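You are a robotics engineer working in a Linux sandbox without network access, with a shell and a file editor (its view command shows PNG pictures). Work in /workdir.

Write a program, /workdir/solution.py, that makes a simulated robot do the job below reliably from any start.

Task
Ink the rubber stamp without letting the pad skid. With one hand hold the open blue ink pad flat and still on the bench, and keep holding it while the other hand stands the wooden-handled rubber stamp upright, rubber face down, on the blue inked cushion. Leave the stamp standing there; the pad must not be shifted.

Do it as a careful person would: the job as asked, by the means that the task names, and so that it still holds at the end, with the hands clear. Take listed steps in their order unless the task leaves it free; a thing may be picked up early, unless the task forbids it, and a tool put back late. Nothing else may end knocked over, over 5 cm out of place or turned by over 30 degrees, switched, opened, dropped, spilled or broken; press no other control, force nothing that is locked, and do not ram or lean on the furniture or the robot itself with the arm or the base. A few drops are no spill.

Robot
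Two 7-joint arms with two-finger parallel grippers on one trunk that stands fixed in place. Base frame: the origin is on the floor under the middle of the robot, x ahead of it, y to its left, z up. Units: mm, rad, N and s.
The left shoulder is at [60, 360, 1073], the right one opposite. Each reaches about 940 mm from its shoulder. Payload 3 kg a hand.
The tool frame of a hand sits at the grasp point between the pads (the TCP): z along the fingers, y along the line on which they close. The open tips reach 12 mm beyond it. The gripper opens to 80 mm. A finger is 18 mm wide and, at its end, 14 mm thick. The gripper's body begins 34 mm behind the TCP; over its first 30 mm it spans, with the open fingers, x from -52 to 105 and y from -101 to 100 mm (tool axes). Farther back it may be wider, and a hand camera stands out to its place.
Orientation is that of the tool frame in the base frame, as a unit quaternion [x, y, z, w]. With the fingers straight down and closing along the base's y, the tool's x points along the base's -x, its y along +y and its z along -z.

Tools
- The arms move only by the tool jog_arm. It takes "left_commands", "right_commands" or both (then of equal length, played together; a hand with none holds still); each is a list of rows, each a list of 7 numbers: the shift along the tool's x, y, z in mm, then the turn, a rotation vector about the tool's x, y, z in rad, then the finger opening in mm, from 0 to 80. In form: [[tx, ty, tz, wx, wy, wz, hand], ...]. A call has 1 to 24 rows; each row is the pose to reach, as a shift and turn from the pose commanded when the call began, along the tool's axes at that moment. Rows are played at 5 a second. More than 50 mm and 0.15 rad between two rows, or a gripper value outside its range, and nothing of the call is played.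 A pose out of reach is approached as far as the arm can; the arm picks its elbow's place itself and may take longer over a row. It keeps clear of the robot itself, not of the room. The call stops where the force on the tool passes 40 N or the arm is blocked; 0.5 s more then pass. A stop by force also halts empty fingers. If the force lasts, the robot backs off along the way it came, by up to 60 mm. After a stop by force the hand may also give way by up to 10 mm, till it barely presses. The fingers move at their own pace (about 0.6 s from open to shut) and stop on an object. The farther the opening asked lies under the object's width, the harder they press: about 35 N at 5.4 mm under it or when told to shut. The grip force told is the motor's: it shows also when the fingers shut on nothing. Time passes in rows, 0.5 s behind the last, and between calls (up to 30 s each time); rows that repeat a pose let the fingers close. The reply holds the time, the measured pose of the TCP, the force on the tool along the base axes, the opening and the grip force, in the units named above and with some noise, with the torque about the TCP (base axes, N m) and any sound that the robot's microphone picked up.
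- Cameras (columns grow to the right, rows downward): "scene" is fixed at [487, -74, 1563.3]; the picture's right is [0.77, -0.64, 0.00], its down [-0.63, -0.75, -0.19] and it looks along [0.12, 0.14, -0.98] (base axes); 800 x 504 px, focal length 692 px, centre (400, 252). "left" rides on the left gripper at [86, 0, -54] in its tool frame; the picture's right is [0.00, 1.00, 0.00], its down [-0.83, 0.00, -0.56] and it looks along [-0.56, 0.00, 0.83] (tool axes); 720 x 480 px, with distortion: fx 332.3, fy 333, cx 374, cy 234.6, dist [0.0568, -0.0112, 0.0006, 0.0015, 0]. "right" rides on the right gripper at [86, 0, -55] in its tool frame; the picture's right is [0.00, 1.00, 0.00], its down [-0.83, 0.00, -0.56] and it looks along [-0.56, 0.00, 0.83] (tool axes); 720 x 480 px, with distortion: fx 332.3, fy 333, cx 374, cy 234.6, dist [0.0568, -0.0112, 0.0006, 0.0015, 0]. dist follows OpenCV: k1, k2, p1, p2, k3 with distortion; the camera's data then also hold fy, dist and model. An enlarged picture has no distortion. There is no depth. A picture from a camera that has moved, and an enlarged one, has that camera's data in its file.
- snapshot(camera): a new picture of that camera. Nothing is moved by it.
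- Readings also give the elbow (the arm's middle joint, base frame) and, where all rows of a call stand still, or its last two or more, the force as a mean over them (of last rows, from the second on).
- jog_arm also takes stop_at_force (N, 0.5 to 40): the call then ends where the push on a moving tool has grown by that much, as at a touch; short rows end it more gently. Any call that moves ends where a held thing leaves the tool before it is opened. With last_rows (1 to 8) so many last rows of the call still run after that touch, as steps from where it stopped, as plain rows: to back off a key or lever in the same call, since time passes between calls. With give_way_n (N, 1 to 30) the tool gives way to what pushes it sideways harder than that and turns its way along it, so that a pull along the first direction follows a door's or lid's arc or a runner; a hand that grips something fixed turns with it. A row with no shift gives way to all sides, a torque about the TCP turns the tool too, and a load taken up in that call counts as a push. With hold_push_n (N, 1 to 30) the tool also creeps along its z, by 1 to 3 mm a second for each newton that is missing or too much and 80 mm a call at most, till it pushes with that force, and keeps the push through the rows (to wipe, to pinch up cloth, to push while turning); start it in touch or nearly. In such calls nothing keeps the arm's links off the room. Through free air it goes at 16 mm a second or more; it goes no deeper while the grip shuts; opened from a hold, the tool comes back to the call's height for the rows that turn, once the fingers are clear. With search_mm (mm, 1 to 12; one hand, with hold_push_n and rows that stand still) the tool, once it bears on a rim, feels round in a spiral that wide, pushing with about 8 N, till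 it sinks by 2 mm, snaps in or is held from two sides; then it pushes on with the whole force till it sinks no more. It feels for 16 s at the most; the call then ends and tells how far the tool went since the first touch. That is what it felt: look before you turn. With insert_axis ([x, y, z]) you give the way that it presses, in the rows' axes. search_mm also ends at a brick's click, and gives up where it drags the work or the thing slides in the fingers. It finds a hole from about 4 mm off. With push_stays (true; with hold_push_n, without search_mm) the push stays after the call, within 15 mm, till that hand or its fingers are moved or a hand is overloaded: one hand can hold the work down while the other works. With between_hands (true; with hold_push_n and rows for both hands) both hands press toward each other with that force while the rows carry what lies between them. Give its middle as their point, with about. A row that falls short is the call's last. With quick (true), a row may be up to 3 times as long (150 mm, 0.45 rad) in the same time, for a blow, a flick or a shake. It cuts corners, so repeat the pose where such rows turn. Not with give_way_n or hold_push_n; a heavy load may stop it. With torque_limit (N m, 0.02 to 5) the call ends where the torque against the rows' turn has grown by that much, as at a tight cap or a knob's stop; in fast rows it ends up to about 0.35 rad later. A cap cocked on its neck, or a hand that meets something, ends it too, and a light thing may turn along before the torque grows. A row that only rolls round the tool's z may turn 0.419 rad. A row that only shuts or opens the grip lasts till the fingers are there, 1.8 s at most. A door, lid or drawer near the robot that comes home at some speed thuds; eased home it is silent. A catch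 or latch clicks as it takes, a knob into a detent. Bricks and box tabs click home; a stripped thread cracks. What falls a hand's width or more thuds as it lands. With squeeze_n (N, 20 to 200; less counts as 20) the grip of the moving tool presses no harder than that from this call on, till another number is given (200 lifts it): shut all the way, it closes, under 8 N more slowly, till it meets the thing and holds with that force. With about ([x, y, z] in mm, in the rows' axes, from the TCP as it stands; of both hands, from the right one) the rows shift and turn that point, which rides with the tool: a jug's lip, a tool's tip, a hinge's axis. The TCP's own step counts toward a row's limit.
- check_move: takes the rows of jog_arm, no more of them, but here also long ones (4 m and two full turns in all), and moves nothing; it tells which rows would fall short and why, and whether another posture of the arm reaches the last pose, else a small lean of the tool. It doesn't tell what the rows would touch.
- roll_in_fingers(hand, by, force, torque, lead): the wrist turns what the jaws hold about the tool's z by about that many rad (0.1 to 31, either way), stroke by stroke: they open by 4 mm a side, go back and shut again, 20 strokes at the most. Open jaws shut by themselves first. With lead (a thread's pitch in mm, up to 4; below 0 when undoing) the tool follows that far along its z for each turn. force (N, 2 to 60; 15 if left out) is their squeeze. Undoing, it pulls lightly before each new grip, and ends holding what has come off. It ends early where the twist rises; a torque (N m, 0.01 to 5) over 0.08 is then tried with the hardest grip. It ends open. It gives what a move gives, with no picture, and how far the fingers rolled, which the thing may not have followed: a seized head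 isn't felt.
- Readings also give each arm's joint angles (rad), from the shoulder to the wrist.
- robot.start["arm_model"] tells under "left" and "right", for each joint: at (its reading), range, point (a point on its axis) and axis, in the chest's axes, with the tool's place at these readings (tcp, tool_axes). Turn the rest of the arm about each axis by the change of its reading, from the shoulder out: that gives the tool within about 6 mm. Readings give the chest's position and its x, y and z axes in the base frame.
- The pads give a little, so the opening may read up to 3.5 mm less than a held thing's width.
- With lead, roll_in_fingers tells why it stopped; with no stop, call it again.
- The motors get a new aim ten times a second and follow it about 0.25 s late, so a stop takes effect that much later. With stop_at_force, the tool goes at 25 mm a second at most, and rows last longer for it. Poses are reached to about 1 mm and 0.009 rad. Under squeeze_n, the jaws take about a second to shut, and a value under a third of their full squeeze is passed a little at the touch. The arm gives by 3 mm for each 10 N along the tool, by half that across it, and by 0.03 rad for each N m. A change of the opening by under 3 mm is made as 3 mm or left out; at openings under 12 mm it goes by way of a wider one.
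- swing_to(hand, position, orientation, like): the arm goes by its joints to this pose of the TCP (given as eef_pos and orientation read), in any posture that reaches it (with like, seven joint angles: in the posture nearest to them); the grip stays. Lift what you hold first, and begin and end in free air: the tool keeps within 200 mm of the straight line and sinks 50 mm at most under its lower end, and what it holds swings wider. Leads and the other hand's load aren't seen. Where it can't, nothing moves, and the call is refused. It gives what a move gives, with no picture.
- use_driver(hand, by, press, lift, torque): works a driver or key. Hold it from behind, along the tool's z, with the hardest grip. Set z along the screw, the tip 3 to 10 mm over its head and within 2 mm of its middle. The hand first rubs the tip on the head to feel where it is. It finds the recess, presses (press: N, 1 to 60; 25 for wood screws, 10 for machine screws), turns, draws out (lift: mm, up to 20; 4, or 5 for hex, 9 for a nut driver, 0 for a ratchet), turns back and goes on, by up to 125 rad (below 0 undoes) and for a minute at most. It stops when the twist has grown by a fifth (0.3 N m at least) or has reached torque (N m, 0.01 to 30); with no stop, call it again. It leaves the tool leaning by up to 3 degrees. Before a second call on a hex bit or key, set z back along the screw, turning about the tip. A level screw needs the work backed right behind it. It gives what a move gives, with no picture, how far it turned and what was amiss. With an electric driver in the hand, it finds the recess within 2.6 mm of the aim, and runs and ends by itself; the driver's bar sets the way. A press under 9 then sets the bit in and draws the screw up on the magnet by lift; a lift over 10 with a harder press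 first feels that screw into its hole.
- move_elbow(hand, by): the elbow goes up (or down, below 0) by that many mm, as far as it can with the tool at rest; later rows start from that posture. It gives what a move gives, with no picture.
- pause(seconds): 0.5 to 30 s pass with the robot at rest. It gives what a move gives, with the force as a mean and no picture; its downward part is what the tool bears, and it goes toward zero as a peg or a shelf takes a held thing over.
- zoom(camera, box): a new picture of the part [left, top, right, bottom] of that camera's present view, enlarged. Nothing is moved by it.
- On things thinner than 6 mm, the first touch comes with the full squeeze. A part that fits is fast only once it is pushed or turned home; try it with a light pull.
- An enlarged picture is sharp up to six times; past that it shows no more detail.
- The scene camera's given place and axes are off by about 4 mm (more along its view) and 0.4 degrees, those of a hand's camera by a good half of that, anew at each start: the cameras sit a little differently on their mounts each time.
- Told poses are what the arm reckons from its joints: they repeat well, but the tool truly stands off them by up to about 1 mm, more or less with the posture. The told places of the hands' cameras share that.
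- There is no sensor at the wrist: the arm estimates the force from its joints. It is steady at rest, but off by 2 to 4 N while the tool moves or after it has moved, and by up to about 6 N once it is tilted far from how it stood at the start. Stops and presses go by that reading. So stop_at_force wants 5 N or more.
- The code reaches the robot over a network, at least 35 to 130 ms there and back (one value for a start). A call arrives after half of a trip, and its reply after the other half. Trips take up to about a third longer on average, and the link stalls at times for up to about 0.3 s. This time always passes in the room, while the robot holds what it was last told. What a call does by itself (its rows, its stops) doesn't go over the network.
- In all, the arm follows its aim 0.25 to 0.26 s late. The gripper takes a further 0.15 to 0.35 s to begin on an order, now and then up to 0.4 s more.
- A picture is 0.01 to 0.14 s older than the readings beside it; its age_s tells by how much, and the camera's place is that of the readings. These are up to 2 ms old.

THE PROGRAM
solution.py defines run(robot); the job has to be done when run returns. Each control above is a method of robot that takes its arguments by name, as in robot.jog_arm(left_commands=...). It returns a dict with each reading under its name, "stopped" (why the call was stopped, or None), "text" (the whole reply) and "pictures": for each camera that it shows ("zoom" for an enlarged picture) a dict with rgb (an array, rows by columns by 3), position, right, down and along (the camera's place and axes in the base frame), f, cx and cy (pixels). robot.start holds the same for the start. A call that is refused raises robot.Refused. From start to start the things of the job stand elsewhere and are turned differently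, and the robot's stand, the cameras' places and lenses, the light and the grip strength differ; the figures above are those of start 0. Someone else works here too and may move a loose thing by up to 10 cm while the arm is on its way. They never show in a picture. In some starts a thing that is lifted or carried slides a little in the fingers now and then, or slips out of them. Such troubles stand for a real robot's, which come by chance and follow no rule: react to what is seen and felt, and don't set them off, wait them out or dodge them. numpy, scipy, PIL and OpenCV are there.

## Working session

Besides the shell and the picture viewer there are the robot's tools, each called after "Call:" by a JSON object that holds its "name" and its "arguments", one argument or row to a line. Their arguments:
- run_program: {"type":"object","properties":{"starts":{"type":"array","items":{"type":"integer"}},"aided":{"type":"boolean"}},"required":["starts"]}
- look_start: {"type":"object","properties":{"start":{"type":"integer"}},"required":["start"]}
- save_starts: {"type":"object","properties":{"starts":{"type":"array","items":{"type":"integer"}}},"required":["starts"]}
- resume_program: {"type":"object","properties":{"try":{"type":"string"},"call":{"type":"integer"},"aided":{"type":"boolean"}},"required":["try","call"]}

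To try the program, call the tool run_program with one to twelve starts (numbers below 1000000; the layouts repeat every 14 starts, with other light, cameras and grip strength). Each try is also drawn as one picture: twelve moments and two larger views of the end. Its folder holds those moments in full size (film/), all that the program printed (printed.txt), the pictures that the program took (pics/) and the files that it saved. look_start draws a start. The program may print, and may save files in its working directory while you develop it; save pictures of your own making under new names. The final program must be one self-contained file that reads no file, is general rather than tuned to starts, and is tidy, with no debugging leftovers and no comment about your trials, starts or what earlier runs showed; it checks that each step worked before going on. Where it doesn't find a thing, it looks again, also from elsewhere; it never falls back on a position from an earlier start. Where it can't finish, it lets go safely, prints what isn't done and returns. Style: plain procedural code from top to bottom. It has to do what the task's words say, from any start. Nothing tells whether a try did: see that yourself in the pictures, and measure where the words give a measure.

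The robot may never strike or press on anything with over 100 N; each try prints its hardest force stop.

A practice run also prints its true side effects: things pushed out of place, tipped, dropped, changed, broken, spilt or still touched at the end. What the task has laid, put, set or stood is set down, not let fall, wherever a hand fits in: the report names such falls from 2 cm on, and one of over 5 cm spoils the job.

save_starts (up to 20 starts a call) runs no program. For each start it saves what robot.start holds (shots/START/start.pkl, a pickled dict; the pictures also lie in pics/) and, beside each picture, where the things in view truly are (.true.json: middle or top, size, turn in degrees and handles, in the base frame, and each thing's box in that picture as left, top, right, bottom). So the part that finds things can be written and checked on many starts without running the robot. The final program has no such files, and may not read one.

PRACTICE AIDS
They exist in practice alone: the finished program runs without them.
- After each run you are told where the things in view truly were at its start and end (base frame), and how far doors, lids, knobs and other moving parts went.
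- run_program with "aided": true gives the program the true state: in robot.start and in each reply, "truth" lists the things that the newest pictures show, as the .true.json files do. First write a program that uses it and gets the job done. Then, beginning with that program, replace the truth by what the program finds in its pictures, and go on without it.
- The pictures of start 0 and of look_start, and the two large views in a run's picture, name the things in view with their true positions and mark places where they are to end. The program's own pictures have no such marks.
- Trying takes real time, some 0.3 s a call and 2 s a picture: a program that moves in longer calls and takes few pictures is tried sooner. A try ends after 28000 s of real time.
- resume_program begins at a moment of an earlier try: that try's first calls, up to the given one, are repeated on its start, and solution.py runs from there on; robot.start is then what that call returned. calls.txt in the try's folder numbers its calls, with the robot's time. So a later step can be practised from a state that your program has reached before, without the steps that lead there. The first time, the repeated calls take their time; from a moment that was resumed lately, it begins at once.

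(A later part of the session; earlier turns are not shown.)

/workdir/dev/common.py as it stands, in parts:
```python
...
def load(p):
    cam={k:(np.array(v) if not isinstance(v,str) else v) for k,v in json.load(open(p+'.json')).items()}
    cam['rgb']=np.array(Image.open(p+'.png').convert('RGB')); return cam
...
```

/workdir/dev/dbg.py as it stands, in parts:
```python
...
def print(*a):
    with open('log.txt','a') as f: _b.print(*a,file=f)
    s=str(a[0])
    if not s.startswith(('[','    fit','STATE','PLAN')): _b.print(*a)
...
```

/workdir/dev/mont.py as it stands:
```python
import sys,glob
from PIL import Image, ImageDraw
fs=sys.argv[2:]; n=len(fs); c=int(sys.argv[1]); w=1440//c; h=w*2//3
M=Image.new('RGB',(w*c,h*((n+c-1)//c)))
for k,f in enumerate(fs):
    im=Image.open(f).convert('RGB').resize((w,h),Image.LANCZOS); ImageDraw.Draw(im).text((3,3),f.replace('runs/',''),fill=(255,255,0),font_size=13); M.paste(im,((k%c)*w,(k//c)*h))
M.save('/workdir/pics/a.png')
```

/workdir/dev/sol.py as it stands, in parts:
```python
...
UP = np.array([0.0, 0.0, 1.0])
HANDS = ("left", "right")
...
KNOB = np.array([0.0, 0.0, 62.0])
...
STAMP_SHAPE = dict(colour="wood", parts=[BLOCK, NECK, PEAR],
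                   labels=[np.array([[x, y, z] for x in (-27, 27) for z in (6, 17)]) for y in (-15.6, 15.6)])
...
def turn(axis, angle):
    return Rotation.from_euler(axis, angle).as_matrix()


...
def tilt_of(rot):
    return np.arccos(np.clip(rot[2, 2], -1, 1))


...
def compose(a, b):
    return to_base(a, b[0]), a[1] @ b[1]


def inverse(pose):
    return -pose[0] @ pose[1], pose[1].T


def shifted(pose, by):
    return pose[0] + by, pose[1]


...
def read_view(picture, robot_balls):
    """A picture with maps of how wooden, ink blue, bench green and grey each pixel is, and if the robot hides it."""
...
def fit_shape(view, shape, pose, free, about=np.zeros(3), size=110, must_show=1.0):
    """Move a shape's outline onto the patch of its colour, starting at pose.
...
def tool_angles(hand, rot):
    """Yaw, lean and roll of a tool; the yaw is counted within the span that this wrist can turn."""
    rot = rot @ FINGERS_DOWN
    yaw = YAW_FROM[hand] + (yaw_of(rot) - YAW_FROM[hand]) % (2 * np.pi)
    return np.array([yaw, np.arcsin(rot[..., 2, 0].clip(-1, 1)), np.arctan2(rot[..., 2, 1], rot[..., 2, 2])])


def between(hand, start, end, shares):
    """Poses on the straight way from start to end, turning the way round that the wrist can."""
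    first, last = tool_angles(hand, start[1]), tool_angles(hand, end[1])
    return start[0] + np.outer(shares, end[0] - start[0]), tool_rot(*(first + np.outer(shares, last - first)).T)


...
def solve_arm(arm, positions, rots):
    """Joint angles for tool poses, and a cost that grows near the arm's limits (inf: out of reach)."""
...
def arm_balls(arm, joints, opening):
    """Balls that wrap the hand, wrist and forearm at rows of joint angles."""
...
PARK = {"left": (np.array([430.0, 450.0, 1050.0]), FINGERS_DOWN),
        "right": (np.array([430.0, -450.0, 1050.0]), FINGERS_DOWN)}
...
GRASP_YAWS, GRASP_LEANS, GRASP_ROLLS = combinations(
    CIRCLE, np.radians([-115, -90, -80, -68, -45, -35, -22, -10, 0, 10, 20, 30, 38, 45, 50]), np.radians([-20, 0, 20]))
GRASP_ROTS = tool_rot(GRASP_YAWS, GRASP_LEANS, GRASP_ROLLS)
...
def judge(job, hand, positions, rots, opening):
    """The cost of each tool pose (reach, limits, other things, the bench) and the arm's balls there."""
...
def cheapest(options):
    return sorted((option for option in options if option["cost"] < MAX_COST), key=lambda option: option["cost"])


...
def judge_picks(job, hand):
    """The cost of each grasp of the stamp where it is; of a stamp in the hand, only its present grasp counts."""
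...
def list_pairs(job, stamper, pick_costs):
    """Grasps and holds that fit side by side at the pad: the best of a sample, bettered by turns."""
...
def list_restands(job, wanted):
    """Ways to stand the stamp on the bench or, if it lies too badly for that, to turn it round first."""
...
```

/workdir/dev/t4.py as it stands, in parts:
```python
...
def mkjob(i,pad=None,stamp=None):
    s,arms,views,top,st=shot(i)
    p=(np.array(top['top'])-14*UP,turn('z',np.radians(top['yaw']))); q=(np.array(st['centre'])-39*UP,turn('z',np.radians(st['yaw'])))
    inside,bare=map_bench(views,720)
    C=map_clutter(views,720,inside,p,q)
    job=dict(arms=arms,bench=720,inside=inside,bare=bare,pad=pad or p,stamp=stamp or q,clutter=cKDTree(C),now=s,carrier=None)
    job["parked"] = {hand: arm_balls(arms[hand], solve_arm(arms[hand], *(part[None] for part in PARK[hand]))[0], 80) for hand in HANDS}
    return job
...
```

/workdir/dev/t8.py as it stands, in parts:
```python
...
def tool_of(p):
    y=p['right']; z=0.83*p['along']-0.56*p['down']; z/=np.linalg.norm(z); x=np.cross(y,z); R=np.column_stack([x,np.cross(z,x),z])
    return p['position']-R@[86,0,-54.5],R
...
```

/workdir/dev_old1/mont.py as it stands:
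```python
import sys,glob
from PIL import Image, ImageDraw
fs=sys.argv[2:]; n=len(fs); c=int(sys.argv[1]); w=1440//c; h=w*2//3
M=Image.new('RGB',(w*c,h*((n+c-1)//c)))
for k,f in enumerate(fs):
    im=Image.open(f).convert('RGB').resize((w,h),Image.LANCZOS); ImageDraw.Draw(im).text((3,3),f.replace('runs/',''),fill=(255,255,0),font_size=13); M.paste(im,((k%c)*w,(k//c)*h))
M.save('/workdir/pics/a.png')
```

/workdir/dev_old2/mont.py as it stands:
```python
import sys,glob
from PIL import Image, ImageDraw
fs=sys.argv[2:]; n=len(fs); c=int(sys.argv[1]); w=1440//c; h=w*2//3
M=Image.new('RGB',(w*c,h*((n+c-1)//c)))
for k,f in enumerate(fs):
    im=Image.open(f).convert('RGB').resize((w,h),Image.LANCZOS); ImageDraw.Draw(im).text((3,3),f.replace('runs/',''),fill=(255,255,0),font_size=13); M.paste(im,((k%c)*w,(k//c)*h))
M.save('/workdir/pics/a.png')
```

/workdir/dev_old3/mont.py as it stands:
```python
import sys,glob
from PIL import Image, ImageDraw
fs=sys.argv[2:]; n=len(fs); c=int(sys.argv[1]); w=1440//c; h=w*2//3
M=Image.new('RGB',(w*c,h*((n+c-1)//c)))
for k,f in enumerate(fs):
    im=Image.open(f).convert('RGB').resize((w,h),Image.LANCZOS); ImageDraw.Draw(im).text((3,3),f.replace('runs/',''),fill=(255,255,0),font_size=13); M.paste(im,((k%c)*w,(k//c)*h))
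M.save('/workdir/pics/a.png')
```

```bash
cd /workdir; for s in 45 ; do echo "=== $s"; grep -v "blue" runs/016_start$s/log.txt | cut -c1-210 | sed -n 14,48p; done; for s in 50 52; do echo "=== $s"; grep -v "blue" runs/016_start$s/log.txt | grep -v '^\[' | cut -c1-210 ; done
```

```text
=== 45
Setback: test drop
[12] 46.7 r n6 [713.1 -126.9 909.0] F[-0.3 0.9 0.1] w80.1 g0.1 q[-0.5 1.0 0.9 1.5 -0.1 1.0 0.2]    
[13] 50.1 r n13 [430.6 -450.7 1049.4] F[-0.2 0.3 -0.4] w80.1 g0.0 q[-1.1 -0.7 0.8 2.6 0.6 1.2 -0.7]    
[14] 52.3 r n0 [430.1 -450.3 1049.8] F[-0.5 -0.3 -0.3] w80.1 g0.0 q[-0.2 -0.5 0.0 2.6 0.0 1.0 -0.2] {'hand': 'right'}   
[18] check: every row is in reach
STATE pad [ 674. -129.  720.] -64 stamp [ 677. -106.  750.] tilt 90 carrier None
PLAN restand right cost 86 pick [155.  22.   0.] set [150. -68.   0.] at [720.  60. 720.]
[19] 84.9 r n24 [706.7 -155.1 889.0] F[-2.2 0.3 0.4] w80.1 g0.0 q[0.1 0.8 0.2 1.4 0.2 1.2 -2.3]    
[20] 86.2 r n4 [746.7 -137.7 813.7] F[-1.4 0.2 2.6] w80.1 g0.0 q[0.1 1.1 0.2 1.0 0.1 1.4 -2.5]    
    fit07 right wood [ 682.8 -106.8  747.3] yaw 71 tilt 90.1 c 0.78 moved [ 5.6 -0.6 -2.4] err [ 2.7 -1.4  2.2] yaw 1 true tilt 104
[22] 89.7 r n7 [739.1 -125.7 751.3] F[-1.6 1.0 6.2] w79.8 g0.0 q[0.2 1.2 0.2 0.9 0.0 1.3 -2.6] {'stop_at_force': 9}   
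    fit08 right wood [ 684.6 -106.5  753.5] yaw 72 tilt 100.9 c 0.92 moved [1.7 0.3 6.2] err [ 4.  -0.5  1.1] yaw 1 true tilt 104
[24] 91.3 r n5 [739.1 -126.2 751.3] F[-1.4 0.6 1.5] w80.1 g0.2 q[0.2 1.3 0.2 0.8 0.0 1.4 -2.6] {'stop_at_force': 9} stopped in row 3 (right hand): the force on the tool changed by as much as   
Setback: the right hand didn't get where it should (stopped in row 3 (right hand): the force on the tool changed by as much as was asked; the commanded pose now lies on the row's line, as far along as the tool 
[25] 93.0 r n6 [738.4 -127.0 876.6] F[-0.9 0.2 0.0] w80.1 g0.0 q[0.1 1.0 0.2 0.9 0.0 1.5 -2.5]    
[26] 98.3 r n24 [474.3 -404.4 1024.0] F[-0.6 -0.2 -1.6] w80.1 g0.1 q[-0.2 -0.4 0.1 2.6 0.1 0.9 -0.6]    
[27] 99.7 r n4 [430.0 -450.0 1050.1] F[0.6 0.3 -0.9] w80.1 g0.0 q[-0.3 -0.5 0.1 2.6 0.0 1.0 -0.3]    
[31] check: every row is in reach
STATE pad [ 675. -129.  720.] -63 stamp [676. -98. 750.] tilt 90 carrier None
PLAN restand right cost 88 pick [166.  21. -16.] set [150. -68.   0.] at [720.  60. 720.]
[32] 131.2 r n24 [669.5 -183.6 911.9] F[-0.9 -0.1 -0.5] w80.1 g0.0 q[0.0 0.5 0.2 1.9 0.4 0.8 -2.4]    
[33] 133.5 r n8 [744.2 -136.1 810.3] F[-0.3 -0.1 1.5] w80.1 g0.1 q[0.0 1.0 0.3 1.2 0.2 1.1 -2.7]    
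    fit11 right wood [ 681.2 -105.7  747.3] yaw 71 tilt 92.4 c 0.78 moved [ 5.1 -7.3 -2.4] err [ 0.1 -0.1  0.6] yaw 0 true tilt 104
[35] 136.9 r n7 [739.0 -127.2 763.5] F[-0.7 0.1 4.1] w79.8 g0.0 q[0.1 1.1 0.3 1.1 0.2 1.1 -2.8] {'stop_at_force': 9} stopped in row 7 (right hand): the force on the tool changed by as much as   
Setback: the right hand didn't get where it should (stopped in row 7 (right hand): the force on the tool changed by as much as was asked; the commanded pose now lies on the row's line, as far along as the tool 
[36] 138.7 r n6 [737.8 -128.9 887.4] F[-0.5 0.2 0.3] w80.1 g0.0 q[0.0 0.9 0.3 1.2 0.2 1.3 -2.7]    
[37] 144.1 r n24 [499.1 -377.6 1012.2] F[0.4 0.1 -0.2] w80.1 g0.0 q[-0.2 -0.3 0.1 2.6 0.1 0.7 -0.8]    
[38] 146.0 r n7 [429.9 -450.1 1050.1] F[-0.5 0.9 -0.5] w80.1 g0.1 q[-0.3 -0.5 0.1 2.6 0.1 1.0 -0.3]    
[42] check: every row is in reach
STATE pad [ 676. -129.  720.] -63 stamp [ 677. -110.  750.] tilt 90 carrier None
PLAN restand right cost 85 pick [164.  21. -16.] set [105. -68.   0.] at [ 750. -240.  720.]
[43] 177.9 r n24 [668.9 -194.9 911.4] F[0.5 0.1 0.3] w80.1 g0.0 q[-0.0 0.4 0.2 1.9 0.4 0.8 -2.4]    
[44] 180.2 r n8 [742.7 -150.0 811.0] F[-1.1 0.7 0.9] w80.1 g0.0 q[0.0 1.0 0.3 1.3 0.2 1.1 -2.7]    
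    fit14 right wood [ 683.  -104.   747.3] yaw 69 tilt 91.8 c 0.76 moved [ 6.3  6.2 -2.3] err [ 1.4 -0.1  1.1] yaw -2 true tilt 104
[46] 183.8 r n7 [739.7 -131.0 764.0] F[0.0 0.6 4.4] w79.8 g0.0 q[0.0 1.1 0.3 1.2 0.2 1.1 -2.8] {'stop_at_force': 9} stopped in row 7 (right hand): the force on the tool changed by as much as   
=== 50
STATE pad [855. -47. 713.] 21 stamp [756. 161. 713.] tilt 0 carrier None
PLAN restand left cost 53 pick [-33.  10.   0.] set [-30.  10.   0.] at [720. -60. 713.]
    fit03 left wood [748.1 164.  721.6] yaw 130 tilt 0.0 c 0.96 moved [-7.8  2.7  8.6] err [0.1 0.  1.6] yaw 0 true tilt 0
    fit04 left wood [748.3 164.3 721.1] yaw 130 tilt 0.0 c 0.90 moved [ 0.2  0.3 -0.5] err [0.3 0.3 1.1] yaw 0 true tilt 0
    fit05 left wood [719.7 -59.3 742.1] yaw 136 tilt 1.4 c 0.86 moved [ 0.4 -0.5 -0.4] err [-0.2  0.6  1.1] yaw 1 true tilt 0
    fit06 left wood [721.1 -60.5 742.8] yaw 135 tilt 1.8 c 0.87 moved [ 0.9  0.1 -0.3] err [0.  1.1 0.8] yaw 1 true tilt 1
STATE pad [853. -50. 721.] 21 stamp [716. -64. 721.] tilt 0 carrier None
PLAN right cost 72 pick [ 46.  20. -20.] set [111.  20. -20.] hold [-39.  24.   0.] [-2. 90. 18.] goal [-10.   0.  14.] aside [ -60. -104.    0.] bench 721.1
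    fit10 right wood [721.1 -61.2 718.4] yaw 134 tilt 0.0 c 0.95 moved [ 5.5  2.7 -2.7] err [ 0.1 -0.2 -1.6] yaw -0 true tilt 0
    fit11 right wood [721.7 -61.2 716.8] yaw 134 tilt 0.0 c 0.91 moved [ 0.6 -0.  -1.6] err [ 0.7 -0.2 -3.2] yaw -0 true tilt 0
Setback: test drop
STATE pad [854. -49. 717.] 21 stamp [ 739. -126.  733.] tilt 90 carrier None
PLAN restand right cost 73 pick [108. -40.  -0.] set [75. 50.  0.] at [750. 120. 717.]
    fit15 right wood [ 733.  -116.4  731.2] yaw -159 tilt 90.0 c 0.30 moved [-5.8  9.9 -1.6] err [ 17.  -44.   -4.8] yaw 3 true tilt 89
Setback: the stamp isn't where it was
STATE pad [854. -49. 717.] 21 stamp [718. -71. 733.] tilt 90 carrier None
PLAN restand right cost 69 pick [109. -40.  -0.] set [60. 50.  0.] at [ 750. -150.  717.]
    fit19 right wood [713.8 -72.3 736.6] yaw -162 tilt 90.0 c 0.93 moved [-4.2 -1.   3.8] err [ 0.6 -3.3  0.6] yaw 0 true tilt 89
    fit20 right wood [714.1 -72.9 735.3] yaw -162 tilt 90.0 c 0.94 moved [ 0.3 -0.6 -1.3] err [ 0.9 -3.8 -0.7] yaw 0 true tilt 89
    fit21 right wood [ 751.9 -149.   746.7] yaw 151 tilt 2.3 c 0.74 moved [1.7 1.5 0.5] err [ 0.8  0.9 -3.3] yaw 1 true tilt 1
    fit22 right wood [ 749.6 -149.7  746.6] yaw 150 tilt 0.5 c 0.77 moved [-0.7  0.5  0.2] err [ 0.9  0.2 -3.4] yaw 1 true tilt 2
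STATE pad [854. -49. 717.] 21 stamp [ 747. -149.  717.] tilt 0 carrier None
PLAN right cost 68 pick [19. 30.  0.] set [66. 30.  0.] hold [-69.  24.   0.] [-33.  91.  18.] goal [-10.   0.  14.] aside [ -60. -104.    0.] bench 716.8
    fit26 right wood [ 751.7 -150.1  716.6] yaw -30 tilt 0.0 c 0.96 moved [ 4.3 -1.3 -0.2] err [ 2.7  0.9 -3.4] yaw 1 true tilt 0
    fit27 right wood [ 751.5 -150.1  716.8] yaw -30 tilt 0.0 c 0.91 moved [-0.2 -0.1  0.2] err [ 2.5  0.9 -3.2] yaw 1 true tilt 0
    fit30 right wood [ 784.2 -159.1  747.4] yaw 21 tilt 1.1 c 0.88 moved [-0.5 -1.5  0.7] err [ 1.2  0.7 -2.6] yaw 1 true tilt 0
    fit32 right wood [843.  -59.5 746.5] yaw 22 tilt 1.1 c 0.83 moved [-0.6 -0.4  0.1] err [ 0.5  0.1 -1.5] yaw 1 true tilt 0
    fit35 scene wood [845.3 -52.9 730.2] yaw 21 tilt 0.0 c 0.89 moved [ 0.1 -0.2  0. ] err [ 3.3  0.1 -3.8] yaw -0 true tilt 0
Done: the stamp stands on the cushion.
=== 52
STATE pad [700. 180. 717.] -93 stamp [600. 243. 717.] tilt 0 carrier None
PLAN right cost 88 pick [50. 38.  0.] set [27. 38.  0.] hold [-123.   24.    0.] [-37.  61.  18.] goal [ 0.  0. 14.] aside [  -0. -170.    0.] bench 716.9
    fit04 right wood [595.7 245.  718.5] yaw 110 tilt 0.0 c 0.97 moved [-4.6  1.8  1.7] err [-0.3  3.  -1.5] yaw 0 true tilt 0
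    fit05 right wood [595.1 244.1 718.1] yaw 109 tilt 0.0 c 0.91 moved [-0.7 -0.9 -0.5] err [-0.9  2.1 -1.9] yaw -1 true tilt 0
Setback: test drop
right hand would fall short: row 6, 7, 8, 9, 10 (row 6: joint 7 at its end (1 is at the shoulder); short by
right hand would fall short: row 6, 7, 8, 9, 10, 11, 12, 13, 14, 15 (row 6: joint 7 at its end (1 is at the shoulde
STATE pad [700. 180. 718.] -93 stamp [632.  65. 734.] tilt 90 carrier None
PLAN restand left cost 131 pick [-173.   21.    4.] set [-120.  -68.   20.] at [630. -90. 718.]
    fit08 left wood [630.9  33.  751.2] yaw 103 tilt 90.0 c 0.67 moved [ -1.5 -32.5  17.1] err [27.9 13.5 15.2] yaw 11 true tilt 89
Setback: the stamp isn't where it was
STATE pad [700. 180. 718.] -93 stamp [578.  -9. 734.] tilt 90 carrier None
PLAN restand right cost 89 pick [181.  22.   0.] set [120. -68.   0.] at [720. -30. 718.]
    fit11 right wood [576.  -13.9 735.3] yaw 92 tilt 90.0 c 0.77 moved [-2.5 -5.   1.3] err [ 1.  -3.4 -0.7] yaw 0 true tilt 89
    fit12 right wood [574.2 -13.3 734. ] yaw 91 tilt 90.0 c 0.96 moved [-1.8  0.6 -1.4] err [-0.8 -3.6 -2. ] yaw -1 true tilt 89
    fit13 right wood [720.5 -32.2 751.8] yaw 29 tilt 3.9 c 0.98 moved [ 1.  -1.6  3.6] err [-1.  -2.1  3.7] yaw -1 true tilt 2
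    fit14 right wood [721.  -29.9 749.4] yaw 30 tilt 0.7 c 0.98 moved [-0.1  0.2  0.9] err [-1.5 -1.7  4.3] yaw -0 true tilt 2
STATE pad [700. 180. 718.] -93 stamp [723. -22. 718.] tilt 0 carrier None
PLAN right cost 94 pick [16. 30. -0.] set [72. 30. -0.] hold [-123.   24.   12.] [-38.  59.  20.] goal [10.  0. 14.] aside [  -0. -120.    0.] bench 718.1
    fit17 right wood [721.7 -23.5 718.6] yaw 30 tilt 0.0 c 0.97 moved [-0.8 -1.6  0.5] err [ 0.7  2.5 -1.4] yaw -0 true tilt 0
    fit18 right wood [721.  -23.8 718.2] yaw 30 tilt 0.0 c 0.89 moved [-0.7 -0.3 -0.4] err [-0.   2.2 -1.8] yaw 0 true tilt 0
    fit21 right wood [697.7  51.7 749.2] yaw 88 tilt 2.3 c 0.92 moved [-0.9  0.8  0.3] err [-1.6  0.1 -1.8] yaw 0 true tilt 1
    fit23 right wood [695.1 169.7 747.5] yaw 90 tilt 3.9 c 0.90 moved [-0.1  2.6 -0.7] err [-1.5  1.1 -2.6] yaw 2 true tilt 1
    fit26 scene wood [698.7 168.7 731.9] yaw 89 tilt 0.0 c 0.93 moved [-0.7 -1.3  0. ] err [ 4.7  1.7 -2.1] yaw -0 true tilt 0
Done: the stamp stands on the cushion.
```

```bash
cd /workdir; ls runs/016_start48/ | tr '\n' ' '; python3 dev/mont.py 2 runs/016_start48/fit03.jpg runs/016_start48/fit08.jpg runs/016_start48/fit10.jpg runs/016_start48/fit09.jpg; python3 - <<'E'
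import glob,re
import numpy as np
for f in sorted(glob.glob('/workdir/runs/0*/log.txt')):
    held=False
    for l in open(f):
        if 'left the tool' in l: print(f[14:26],'SLIP',l[:60].strip())
        m=re.match(r'\s+fit\d+ (left|right) wood \[(.*?)\] yaw (\S+) tilt (\S+) c (\S+) moved \[(.*?)\] (.*)',l)
        if m and float(m[4]) not in (0.0,90.0):
            mv=np.array(m[6].split(),float)
            if np.linalg.norm(mv)>3.5 or 'true tilt' in l and 4<int(l.split()[-1])<80: print(f[14:26],l.strip()[:150])
E
```

```text
calls.txt film film.png fit01.jpg fit02.jpg fit03.jpg fit04.jpg fit05.jpg fit06.jpg fit07.jpg fit08.jpg fit09.jpg fit10.jpg fit11.jpg fit12.jpg fit13.jpg log.txt pics printed.txt solution.py 009_start10/ fit08 right wood [630.9  65.7 751.2] yaw 86 tilt 1.5 c 0.83 moved [-1.7 -2.6  2.3] err [1.  3.  0.2] yaw -2 true tilt 1
009_start10/ fit10 right wood [690.5 168.7 749.8] yaw 87 tilt 2.0 c 0.89 moved [-1.4 -3.   2.5] err [ 1.3  3.4 -0.2] yaw -1 true tilt 1
009_start11/ SLIP [10] 25.0 l n18 [682.9, 21.5, 813.0] F[2.2, -0.8, -1.4] w0.0
009_start12/ fit11 right wood [ 701.8 -216.3  748.6] yaw 83 tilt 1.9 c 0.95 moved [ 0.9 -4.2  3.6] err [-0.5  3.9 -2.4] yaw 1 true tilt 2
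009_start12/ fit13 right wood [ 850.9 -130.8  747.5] yaw 82 tilt 3.2 c 0.80 moved [ 1.7 -2.9  3. ] err [-0.2  4.9 -3.6] yaw -0 true tilt 2
009_start4/l fit08 right wood [ 633.1 -208.   749.8] yaw 159 tilt 3.0 c 0.73 moved [-3.9  0.2 -0.4] err [-2.4  0.6 -1.3] yaw 0 true tilt 2
009_start6/l fit12 left wood [797.3 123.2 747.9] yaw 86 tilt 1.4 c 0.89 moved [-3.   2.2  0.1] err [-4.1 -2.5 -2.1] yaw -2 true tilt 0
009_start6/l fit14 left wood [737.3  19.2 749. ] yaw 86 tilt 1.1 c 0.92 moved [-3.2  2.9  1.4] err [-4.2 -1.3  0. ] yaw -2 true tilt 0
010_start17/ fit12 right wood [ 656.3 -328.   752.2] yaw 119 tilt 3.1 c 0.77 moved [-0.3  4.9 -2. ] err [-1.2  1.9  1.2] yaw -2 true tilt 2
012_start29/ SLIP [11] 32.0 l n10 [740.8, 155.4, 809.0] F[-0.7, 0.9, 0.1] w0.0
012_start29/ fit20 left wood [728.  195.7 748.7] yaw 89 tilt 4.5 c 0.66 moved [-5.3 -0.1  1.2] err [ 0.9  3.8 -1.4] yaw -2 true tilt 3
012_start29/ fit22 left wood [790.2  98.9 745.7] yaw 91 tilt 9.2 c 0.77 moved [-5.9  0.9 -1.1] err [ 0.4  3.6 -2.8] yaw 1 true tilt 8
012_start34/ fit11 left wood [713.2  60.3 750.5] yaw -80 tilt 3.6 c 0.87 moved [-3.8 -0.2  1.3] err [-0.5 -0.3 -0.6] yaw 0 true tilt 5
012_start34/ fit13 left wood [715.8 -58.4 748.5] yaw -82 tilt 4.8 c 0.89 moved [-0.1  0.  -0. ] err [-0.   0.3  0.3] yaw -2 true tilt 5
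012_start37/ SLIP [10] 30.3 l n16 [696.8, 124.3, 810.1] F[1.0, -1.3, 0.7] w0.0
012_start39/ SLIP [25] 69.7 l n5 [727.9, 76.1, 784.2] F[-2.1, -0.7, 0.2] w0.0
012_start39/ SLIP [40] 112.5 l n24 [689.2, 99.7, 795.3] F[-0.4, 1.4, -0.4] w0.
013_start41/ fit11 left wood [717.8 150.5 749.3] yaw -17 tilt 2.0 c 0.93 moved [-1.6  1.7  1.4] err [ 2.8 -1.5  3.3] yaw -2 true tilt 13
013_start41/ fit12 left wood [719.5 150.2 749.6] yaw -15 tilt 1.1 c 0.95 moved [-0.6 -1.2  1.9] err [ 3.5 -1.   4.6] yaw -2 true tilt 12
013_start41/ fit20 right wood [ 787.1 -134.6  751.3] yaw 69 tilt 1.5 c 0.92 moved [ 1.5 -4.4  4.2] err [ 3.  -3.3  1.2] yaw -1 true tilt 1
013_start44/ fit18 left wood [750.2  84.  754.5] yaw 92 tilt 1.4 c 0.92 moved [1.  2.3 2.8] err [-0.7  4.5  4.5] yaw 1 true tilt 0
013_start45/ fit59 right wood [719.8  62.3 758.8] yaw 65 tilt 6.2 c 0.99 moved [0.1 2.  5.5] err [-2.9  3.6 11.6] yaw -0 true tilt 14
013_start45/ fit60 right wood [720.1  59.2 752.7] yaw 60 tilt 1.1 c 0.99 moved [-0.4 -0.2 -1. ] err [-4.2  4.4 10.7] yaw -0 true tilt 9
013_start46/ fit13 right wood [ 628.7 -209.9  746.6] yaw 158 tilt 6.6 c 0.89 moved [2.3 3.9 0.8] err [-0.   1.  -1.6] yaw 2 true tilt 6
013_start46/ fit15 right wood [ 692.5 -105.9  747.2] yaw 156 tilt 9.2 c 0.92 moved [0.7 1.4 0.3] err [-0.2  0.5 -2.3] yaw -1 true tilt 6
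016_start45/ fit07 right wood [ 682.8 -106.8  747.3] yaw 71 tilt 90.1 c 0.78 moved [ 5.6 -0.6 -2.4] err [ 2.7 -1.4  2.2] yaw 1 true tilt 104
016_start45/ fit08 right wood [ 684.6 -106.5  753.5] yaw 72 tilt 100.9 c 0.92 moved [1.7 0.3 6.2] err [ 4.  -0.5  1.1] yaw 1 true tilt 104
016_start45/ fit11 right wood [ 681.2 -105.7  747.3] yaw 71 tilt 92.4 c 0.78 moved [ 5.1 -7.3 -2.4] err [ 0.1 -0.1  0.6] yaw 0 true tilt 104
016_start45/ fit14 right wood [ 683.  -104.   747.3] yaw 69 tilt 91.8 c 0.76 moved [ 6.3  6.2 -2.3] err [ 1.4 -0.1  1.1] yaw -2 true tilt 104
016_start45/ fit17 right wood [ 683.  -106.6  748. ] yaw 71 tilt 91.8 c 0.77 moved [ 4.3  2.9 -1.7] err [ 1.9 -1.   1.8] yaw 0 true tilt 104
016_start45/ fit20 right wood [ 683.5 -102.6  747.4] yaw 69 tilt 92.2 c 0.76 moved [ 6.5  6.1 -2.3] err [0.8 0.3 0.9] yaw -2 true tilt 104
016_start45/ fit23 right wood [ 683.7 -105.5  747.6] yaw 72 tilt 91.4 c 0.77 moved [ 5.7  3.3 -2.1] err [ 1.7 -1.8  1.6] yaw 1 true tilt 104
016_start45/ fit26 right wood [ 684.3 -104.7  747.6] yaw 71 tilt 91.8 c 0.77 moved [ 5.1  3.9 -2. ] err [ 2.3 -1.1  1.4] yaw 0 true tilt 104
016_start45/ fit29 right wood [ 683.2 -101.5  746.6] yaw 71 tilt 93.1 c 0.78 moved [ 3.   3.4 -3. ] err [ 0.1  0.9 -0.5] yaw -0 true tilt 104
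016_start45/ fit30 right wood [ 686.1 -102.4  753.7] yaw 72 tilt 101.9 c 0.94 moved [ 2.8 -0.9  7.1] err [2.4 0.8 0.7] yaw 1 true tilt 104
016_start45/ fit33 right wood [ 684.2 -103.5  747.7] yaw 72 tilt 91.7 c 0.77 moved [ 5.1  4.2 -2. ] err [ 2.2 -0.6  1.5] yaw 1 true tilt 104
016_start45/ fit36 right wood [ 683.9 -101.9  746.9] yaw 72 tilt 92.6 c 0.78 moved [ 5.6 -8.2 -2.8] err [0.1 0.4 0.1] yaw 1 true tilt 104
016_start45/ fit39 right wood [ 684.9 -102.4  747.6] yaw 72 tilt 92.2 c 0.77 moved [ 6.3  5.5 -2.1] err [ 0.9 -0.6  1. ] yaw 1 true tilt 104
016_start48/ fit08 left wood [784.8  50.9 734.9] yaw 82 tilt 4.6 c 0.98 moved [ 2.1  0.3 -9.6] err [ 1.1 -4.1  1.8] yaw 1 true tilt 1
016_start48/ fit10 left wood [730.2 -17.8 763.9] yaw 83 tilt 39.5 c 0.95 moved [10.3 32.  19.5] err [-1.3 -7.5  7. ] yaw -1 true tilt 46
016_start52/ fit13 right wood [720.5 -32.2 751.8] yaw 29 tilt 3.9 c 0.98 moved [ 1.  -1.6  3.6] err [-1.  -2.1  3.7] yaw -1 true tilt 2
016_start53/ SLIP [27] 94.9 l n24 [707.0 94.0 795.5] F[-0.4 1.2 0.1] w0.0 g22.
016_start53/ SLIP [40] 139.3 r n23 [640.0 28.1 805.0] F[0.9 -0.4 0.1] w0.0 g18
016_start54/ SLIP [26] 100.6 r n24 [661.5 22.1 788.5] F[1.0 0.9 0.8] w0.0 g31.
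```

View /workdir/pics/a.png

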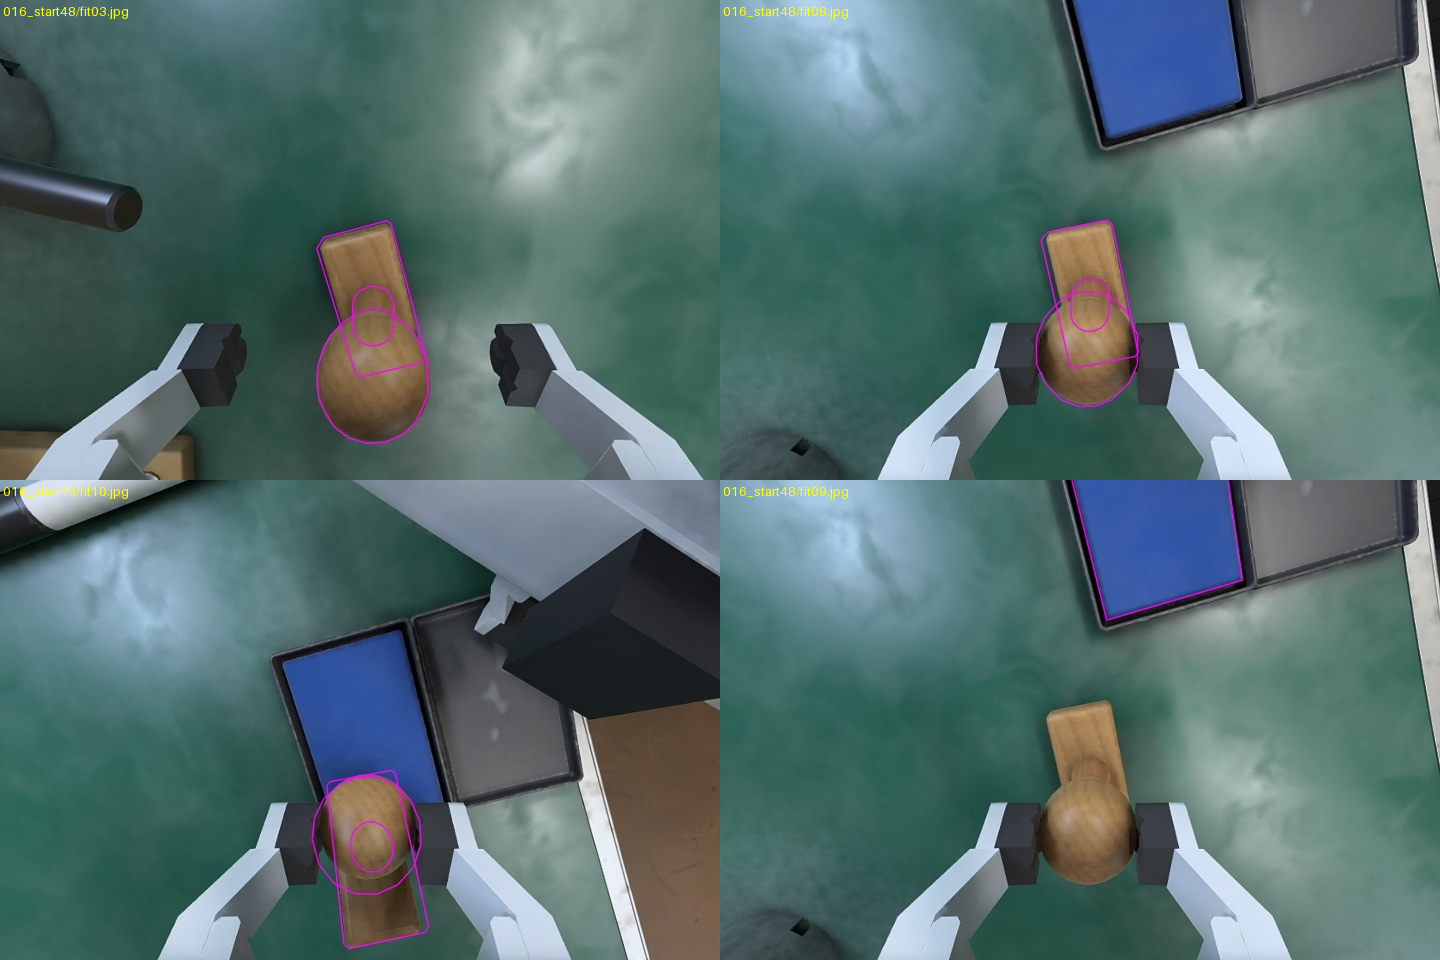

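```bash
cd /workdir; export OMP_NUM_THREADS=1 OPENBLAS_NUM_THREADS=1; ls runs/016_start48/pics | grep png | tr '\n' ' '; cat > dev/t14.py <<'E'
from t4 import *
from t8 import tool_of
import glob
job=mkjob(48); job['now']=dict(job['now'])
fs=sorted(glob.glob('/workdir/runs/016_start48/pics/*_left.png'))
p=load(fs[-1][:-4]); T=tool_of(p); print(T[0])
job['now']['left_eef_pos']=T[0]; job['now']['left_orientation']=Rotation.from_matrix(T[1]).as_quat()
job['now']['right_eef_pos']=PARK['right'][0]; job['now']['right_orientation']=[0,1,0,0]
q=solve_arm(job['arms']['left'],T[0][None],T[1][None])[0]
v=read_view(p,arm_balls(job['arms']['left'],q,30)[0])
R=turn('z',np.radians(83))@turn('y',np.radians(-40))
best=max((fit_shape(v,STAMP_SHAPE,(T[0]-R_@KNOB,R_),[3,3,3,.08,.08,.08],KNOB,size=150,must_show=.5) for R_ in (R,turn('z',np.radians(83))@turn('y',np.radians(40)))),key=lambda m:m[1])
st=best[0]; print(st[0],np.degrees(tilt_of(st[1])),best[1])
job.update(carrier='left',grasp=compose(inverse(st),T),stamp=shifted(st,-30*UP),restands=0,blocked=[])
A=lambda h,R:np.degrees(tool_angles(h,R)).round()
print('grasp',job['grasp'][0],A('left',job['grasp'][1]))
c=judge_picks(job,'left'); k=c.argmin(); print(np.degrees([GRASP_YAWS[k],GRASP_LEANS[k],GRASP_ROLLS[k]]))
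pairs = cheapest(pair for hand in HANDS for pair in list_pairs(job, hand, np.zeros(len(GRASP_ROTS))))
for w in (pairs[0],None):
    print([(r['stamper'],round(r['cost']),r['goal'][0].round(),A('left',r['goal'][1]@r['grasp'][1])) for r in list_restands(job,w)])
import sol
jw=sol.judge_way
def spy(job,hand,poses,opening):
    legs = [between(hand, a, b, np.linspace(0, 1, 7)) for a, b in zip(poses, poses[1:])]
    print([(p[0].round(),A(hand,p[1])) for p in poses],judge(job, hand, *map(np.concatenate, zip(*legs)), opening)[0].round())
    return jw(job,hand,poses,opening)
sol.judge_way=spy
list_restands(job,pairs[0]); list_restands(job,None)
E
cd dev; python3 t14.py
```

```text
000_left.png 000_right.png 000_scene.png 006_left.png 008_left.png 015_scene.png 016_left.png 017_right.png 022_right.png 025_right.png 033_left.png 034_left.png 036_left.png 042_scene.png 043_left.png 044_right.png [782.77383553  52.82919994 805.62245152]
[771.55494817  40.17232128 735.95507464] 14.16478217596612 0.8509038500747003
grasp [ 1.76230069  3.25915737 71.59522052] [-12. -10.  -8.]
[345. -10.   0.]
[]
[]
[(array([784.,  49., 799.]), array([ 68., -22.,   7.])), (array([721.,  90., 811.]), array([  0., -10.,   0.]))] [inf inf inf 14.  0.  0.  0.]
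[(array([784.,  49., 799.]), array([ 68., -22.,   7.])), (array([750.,  91., 811.]), array([ 75., -10.,   0.]))] [inf 31.  8.  0.  0.  0.  0.]
```

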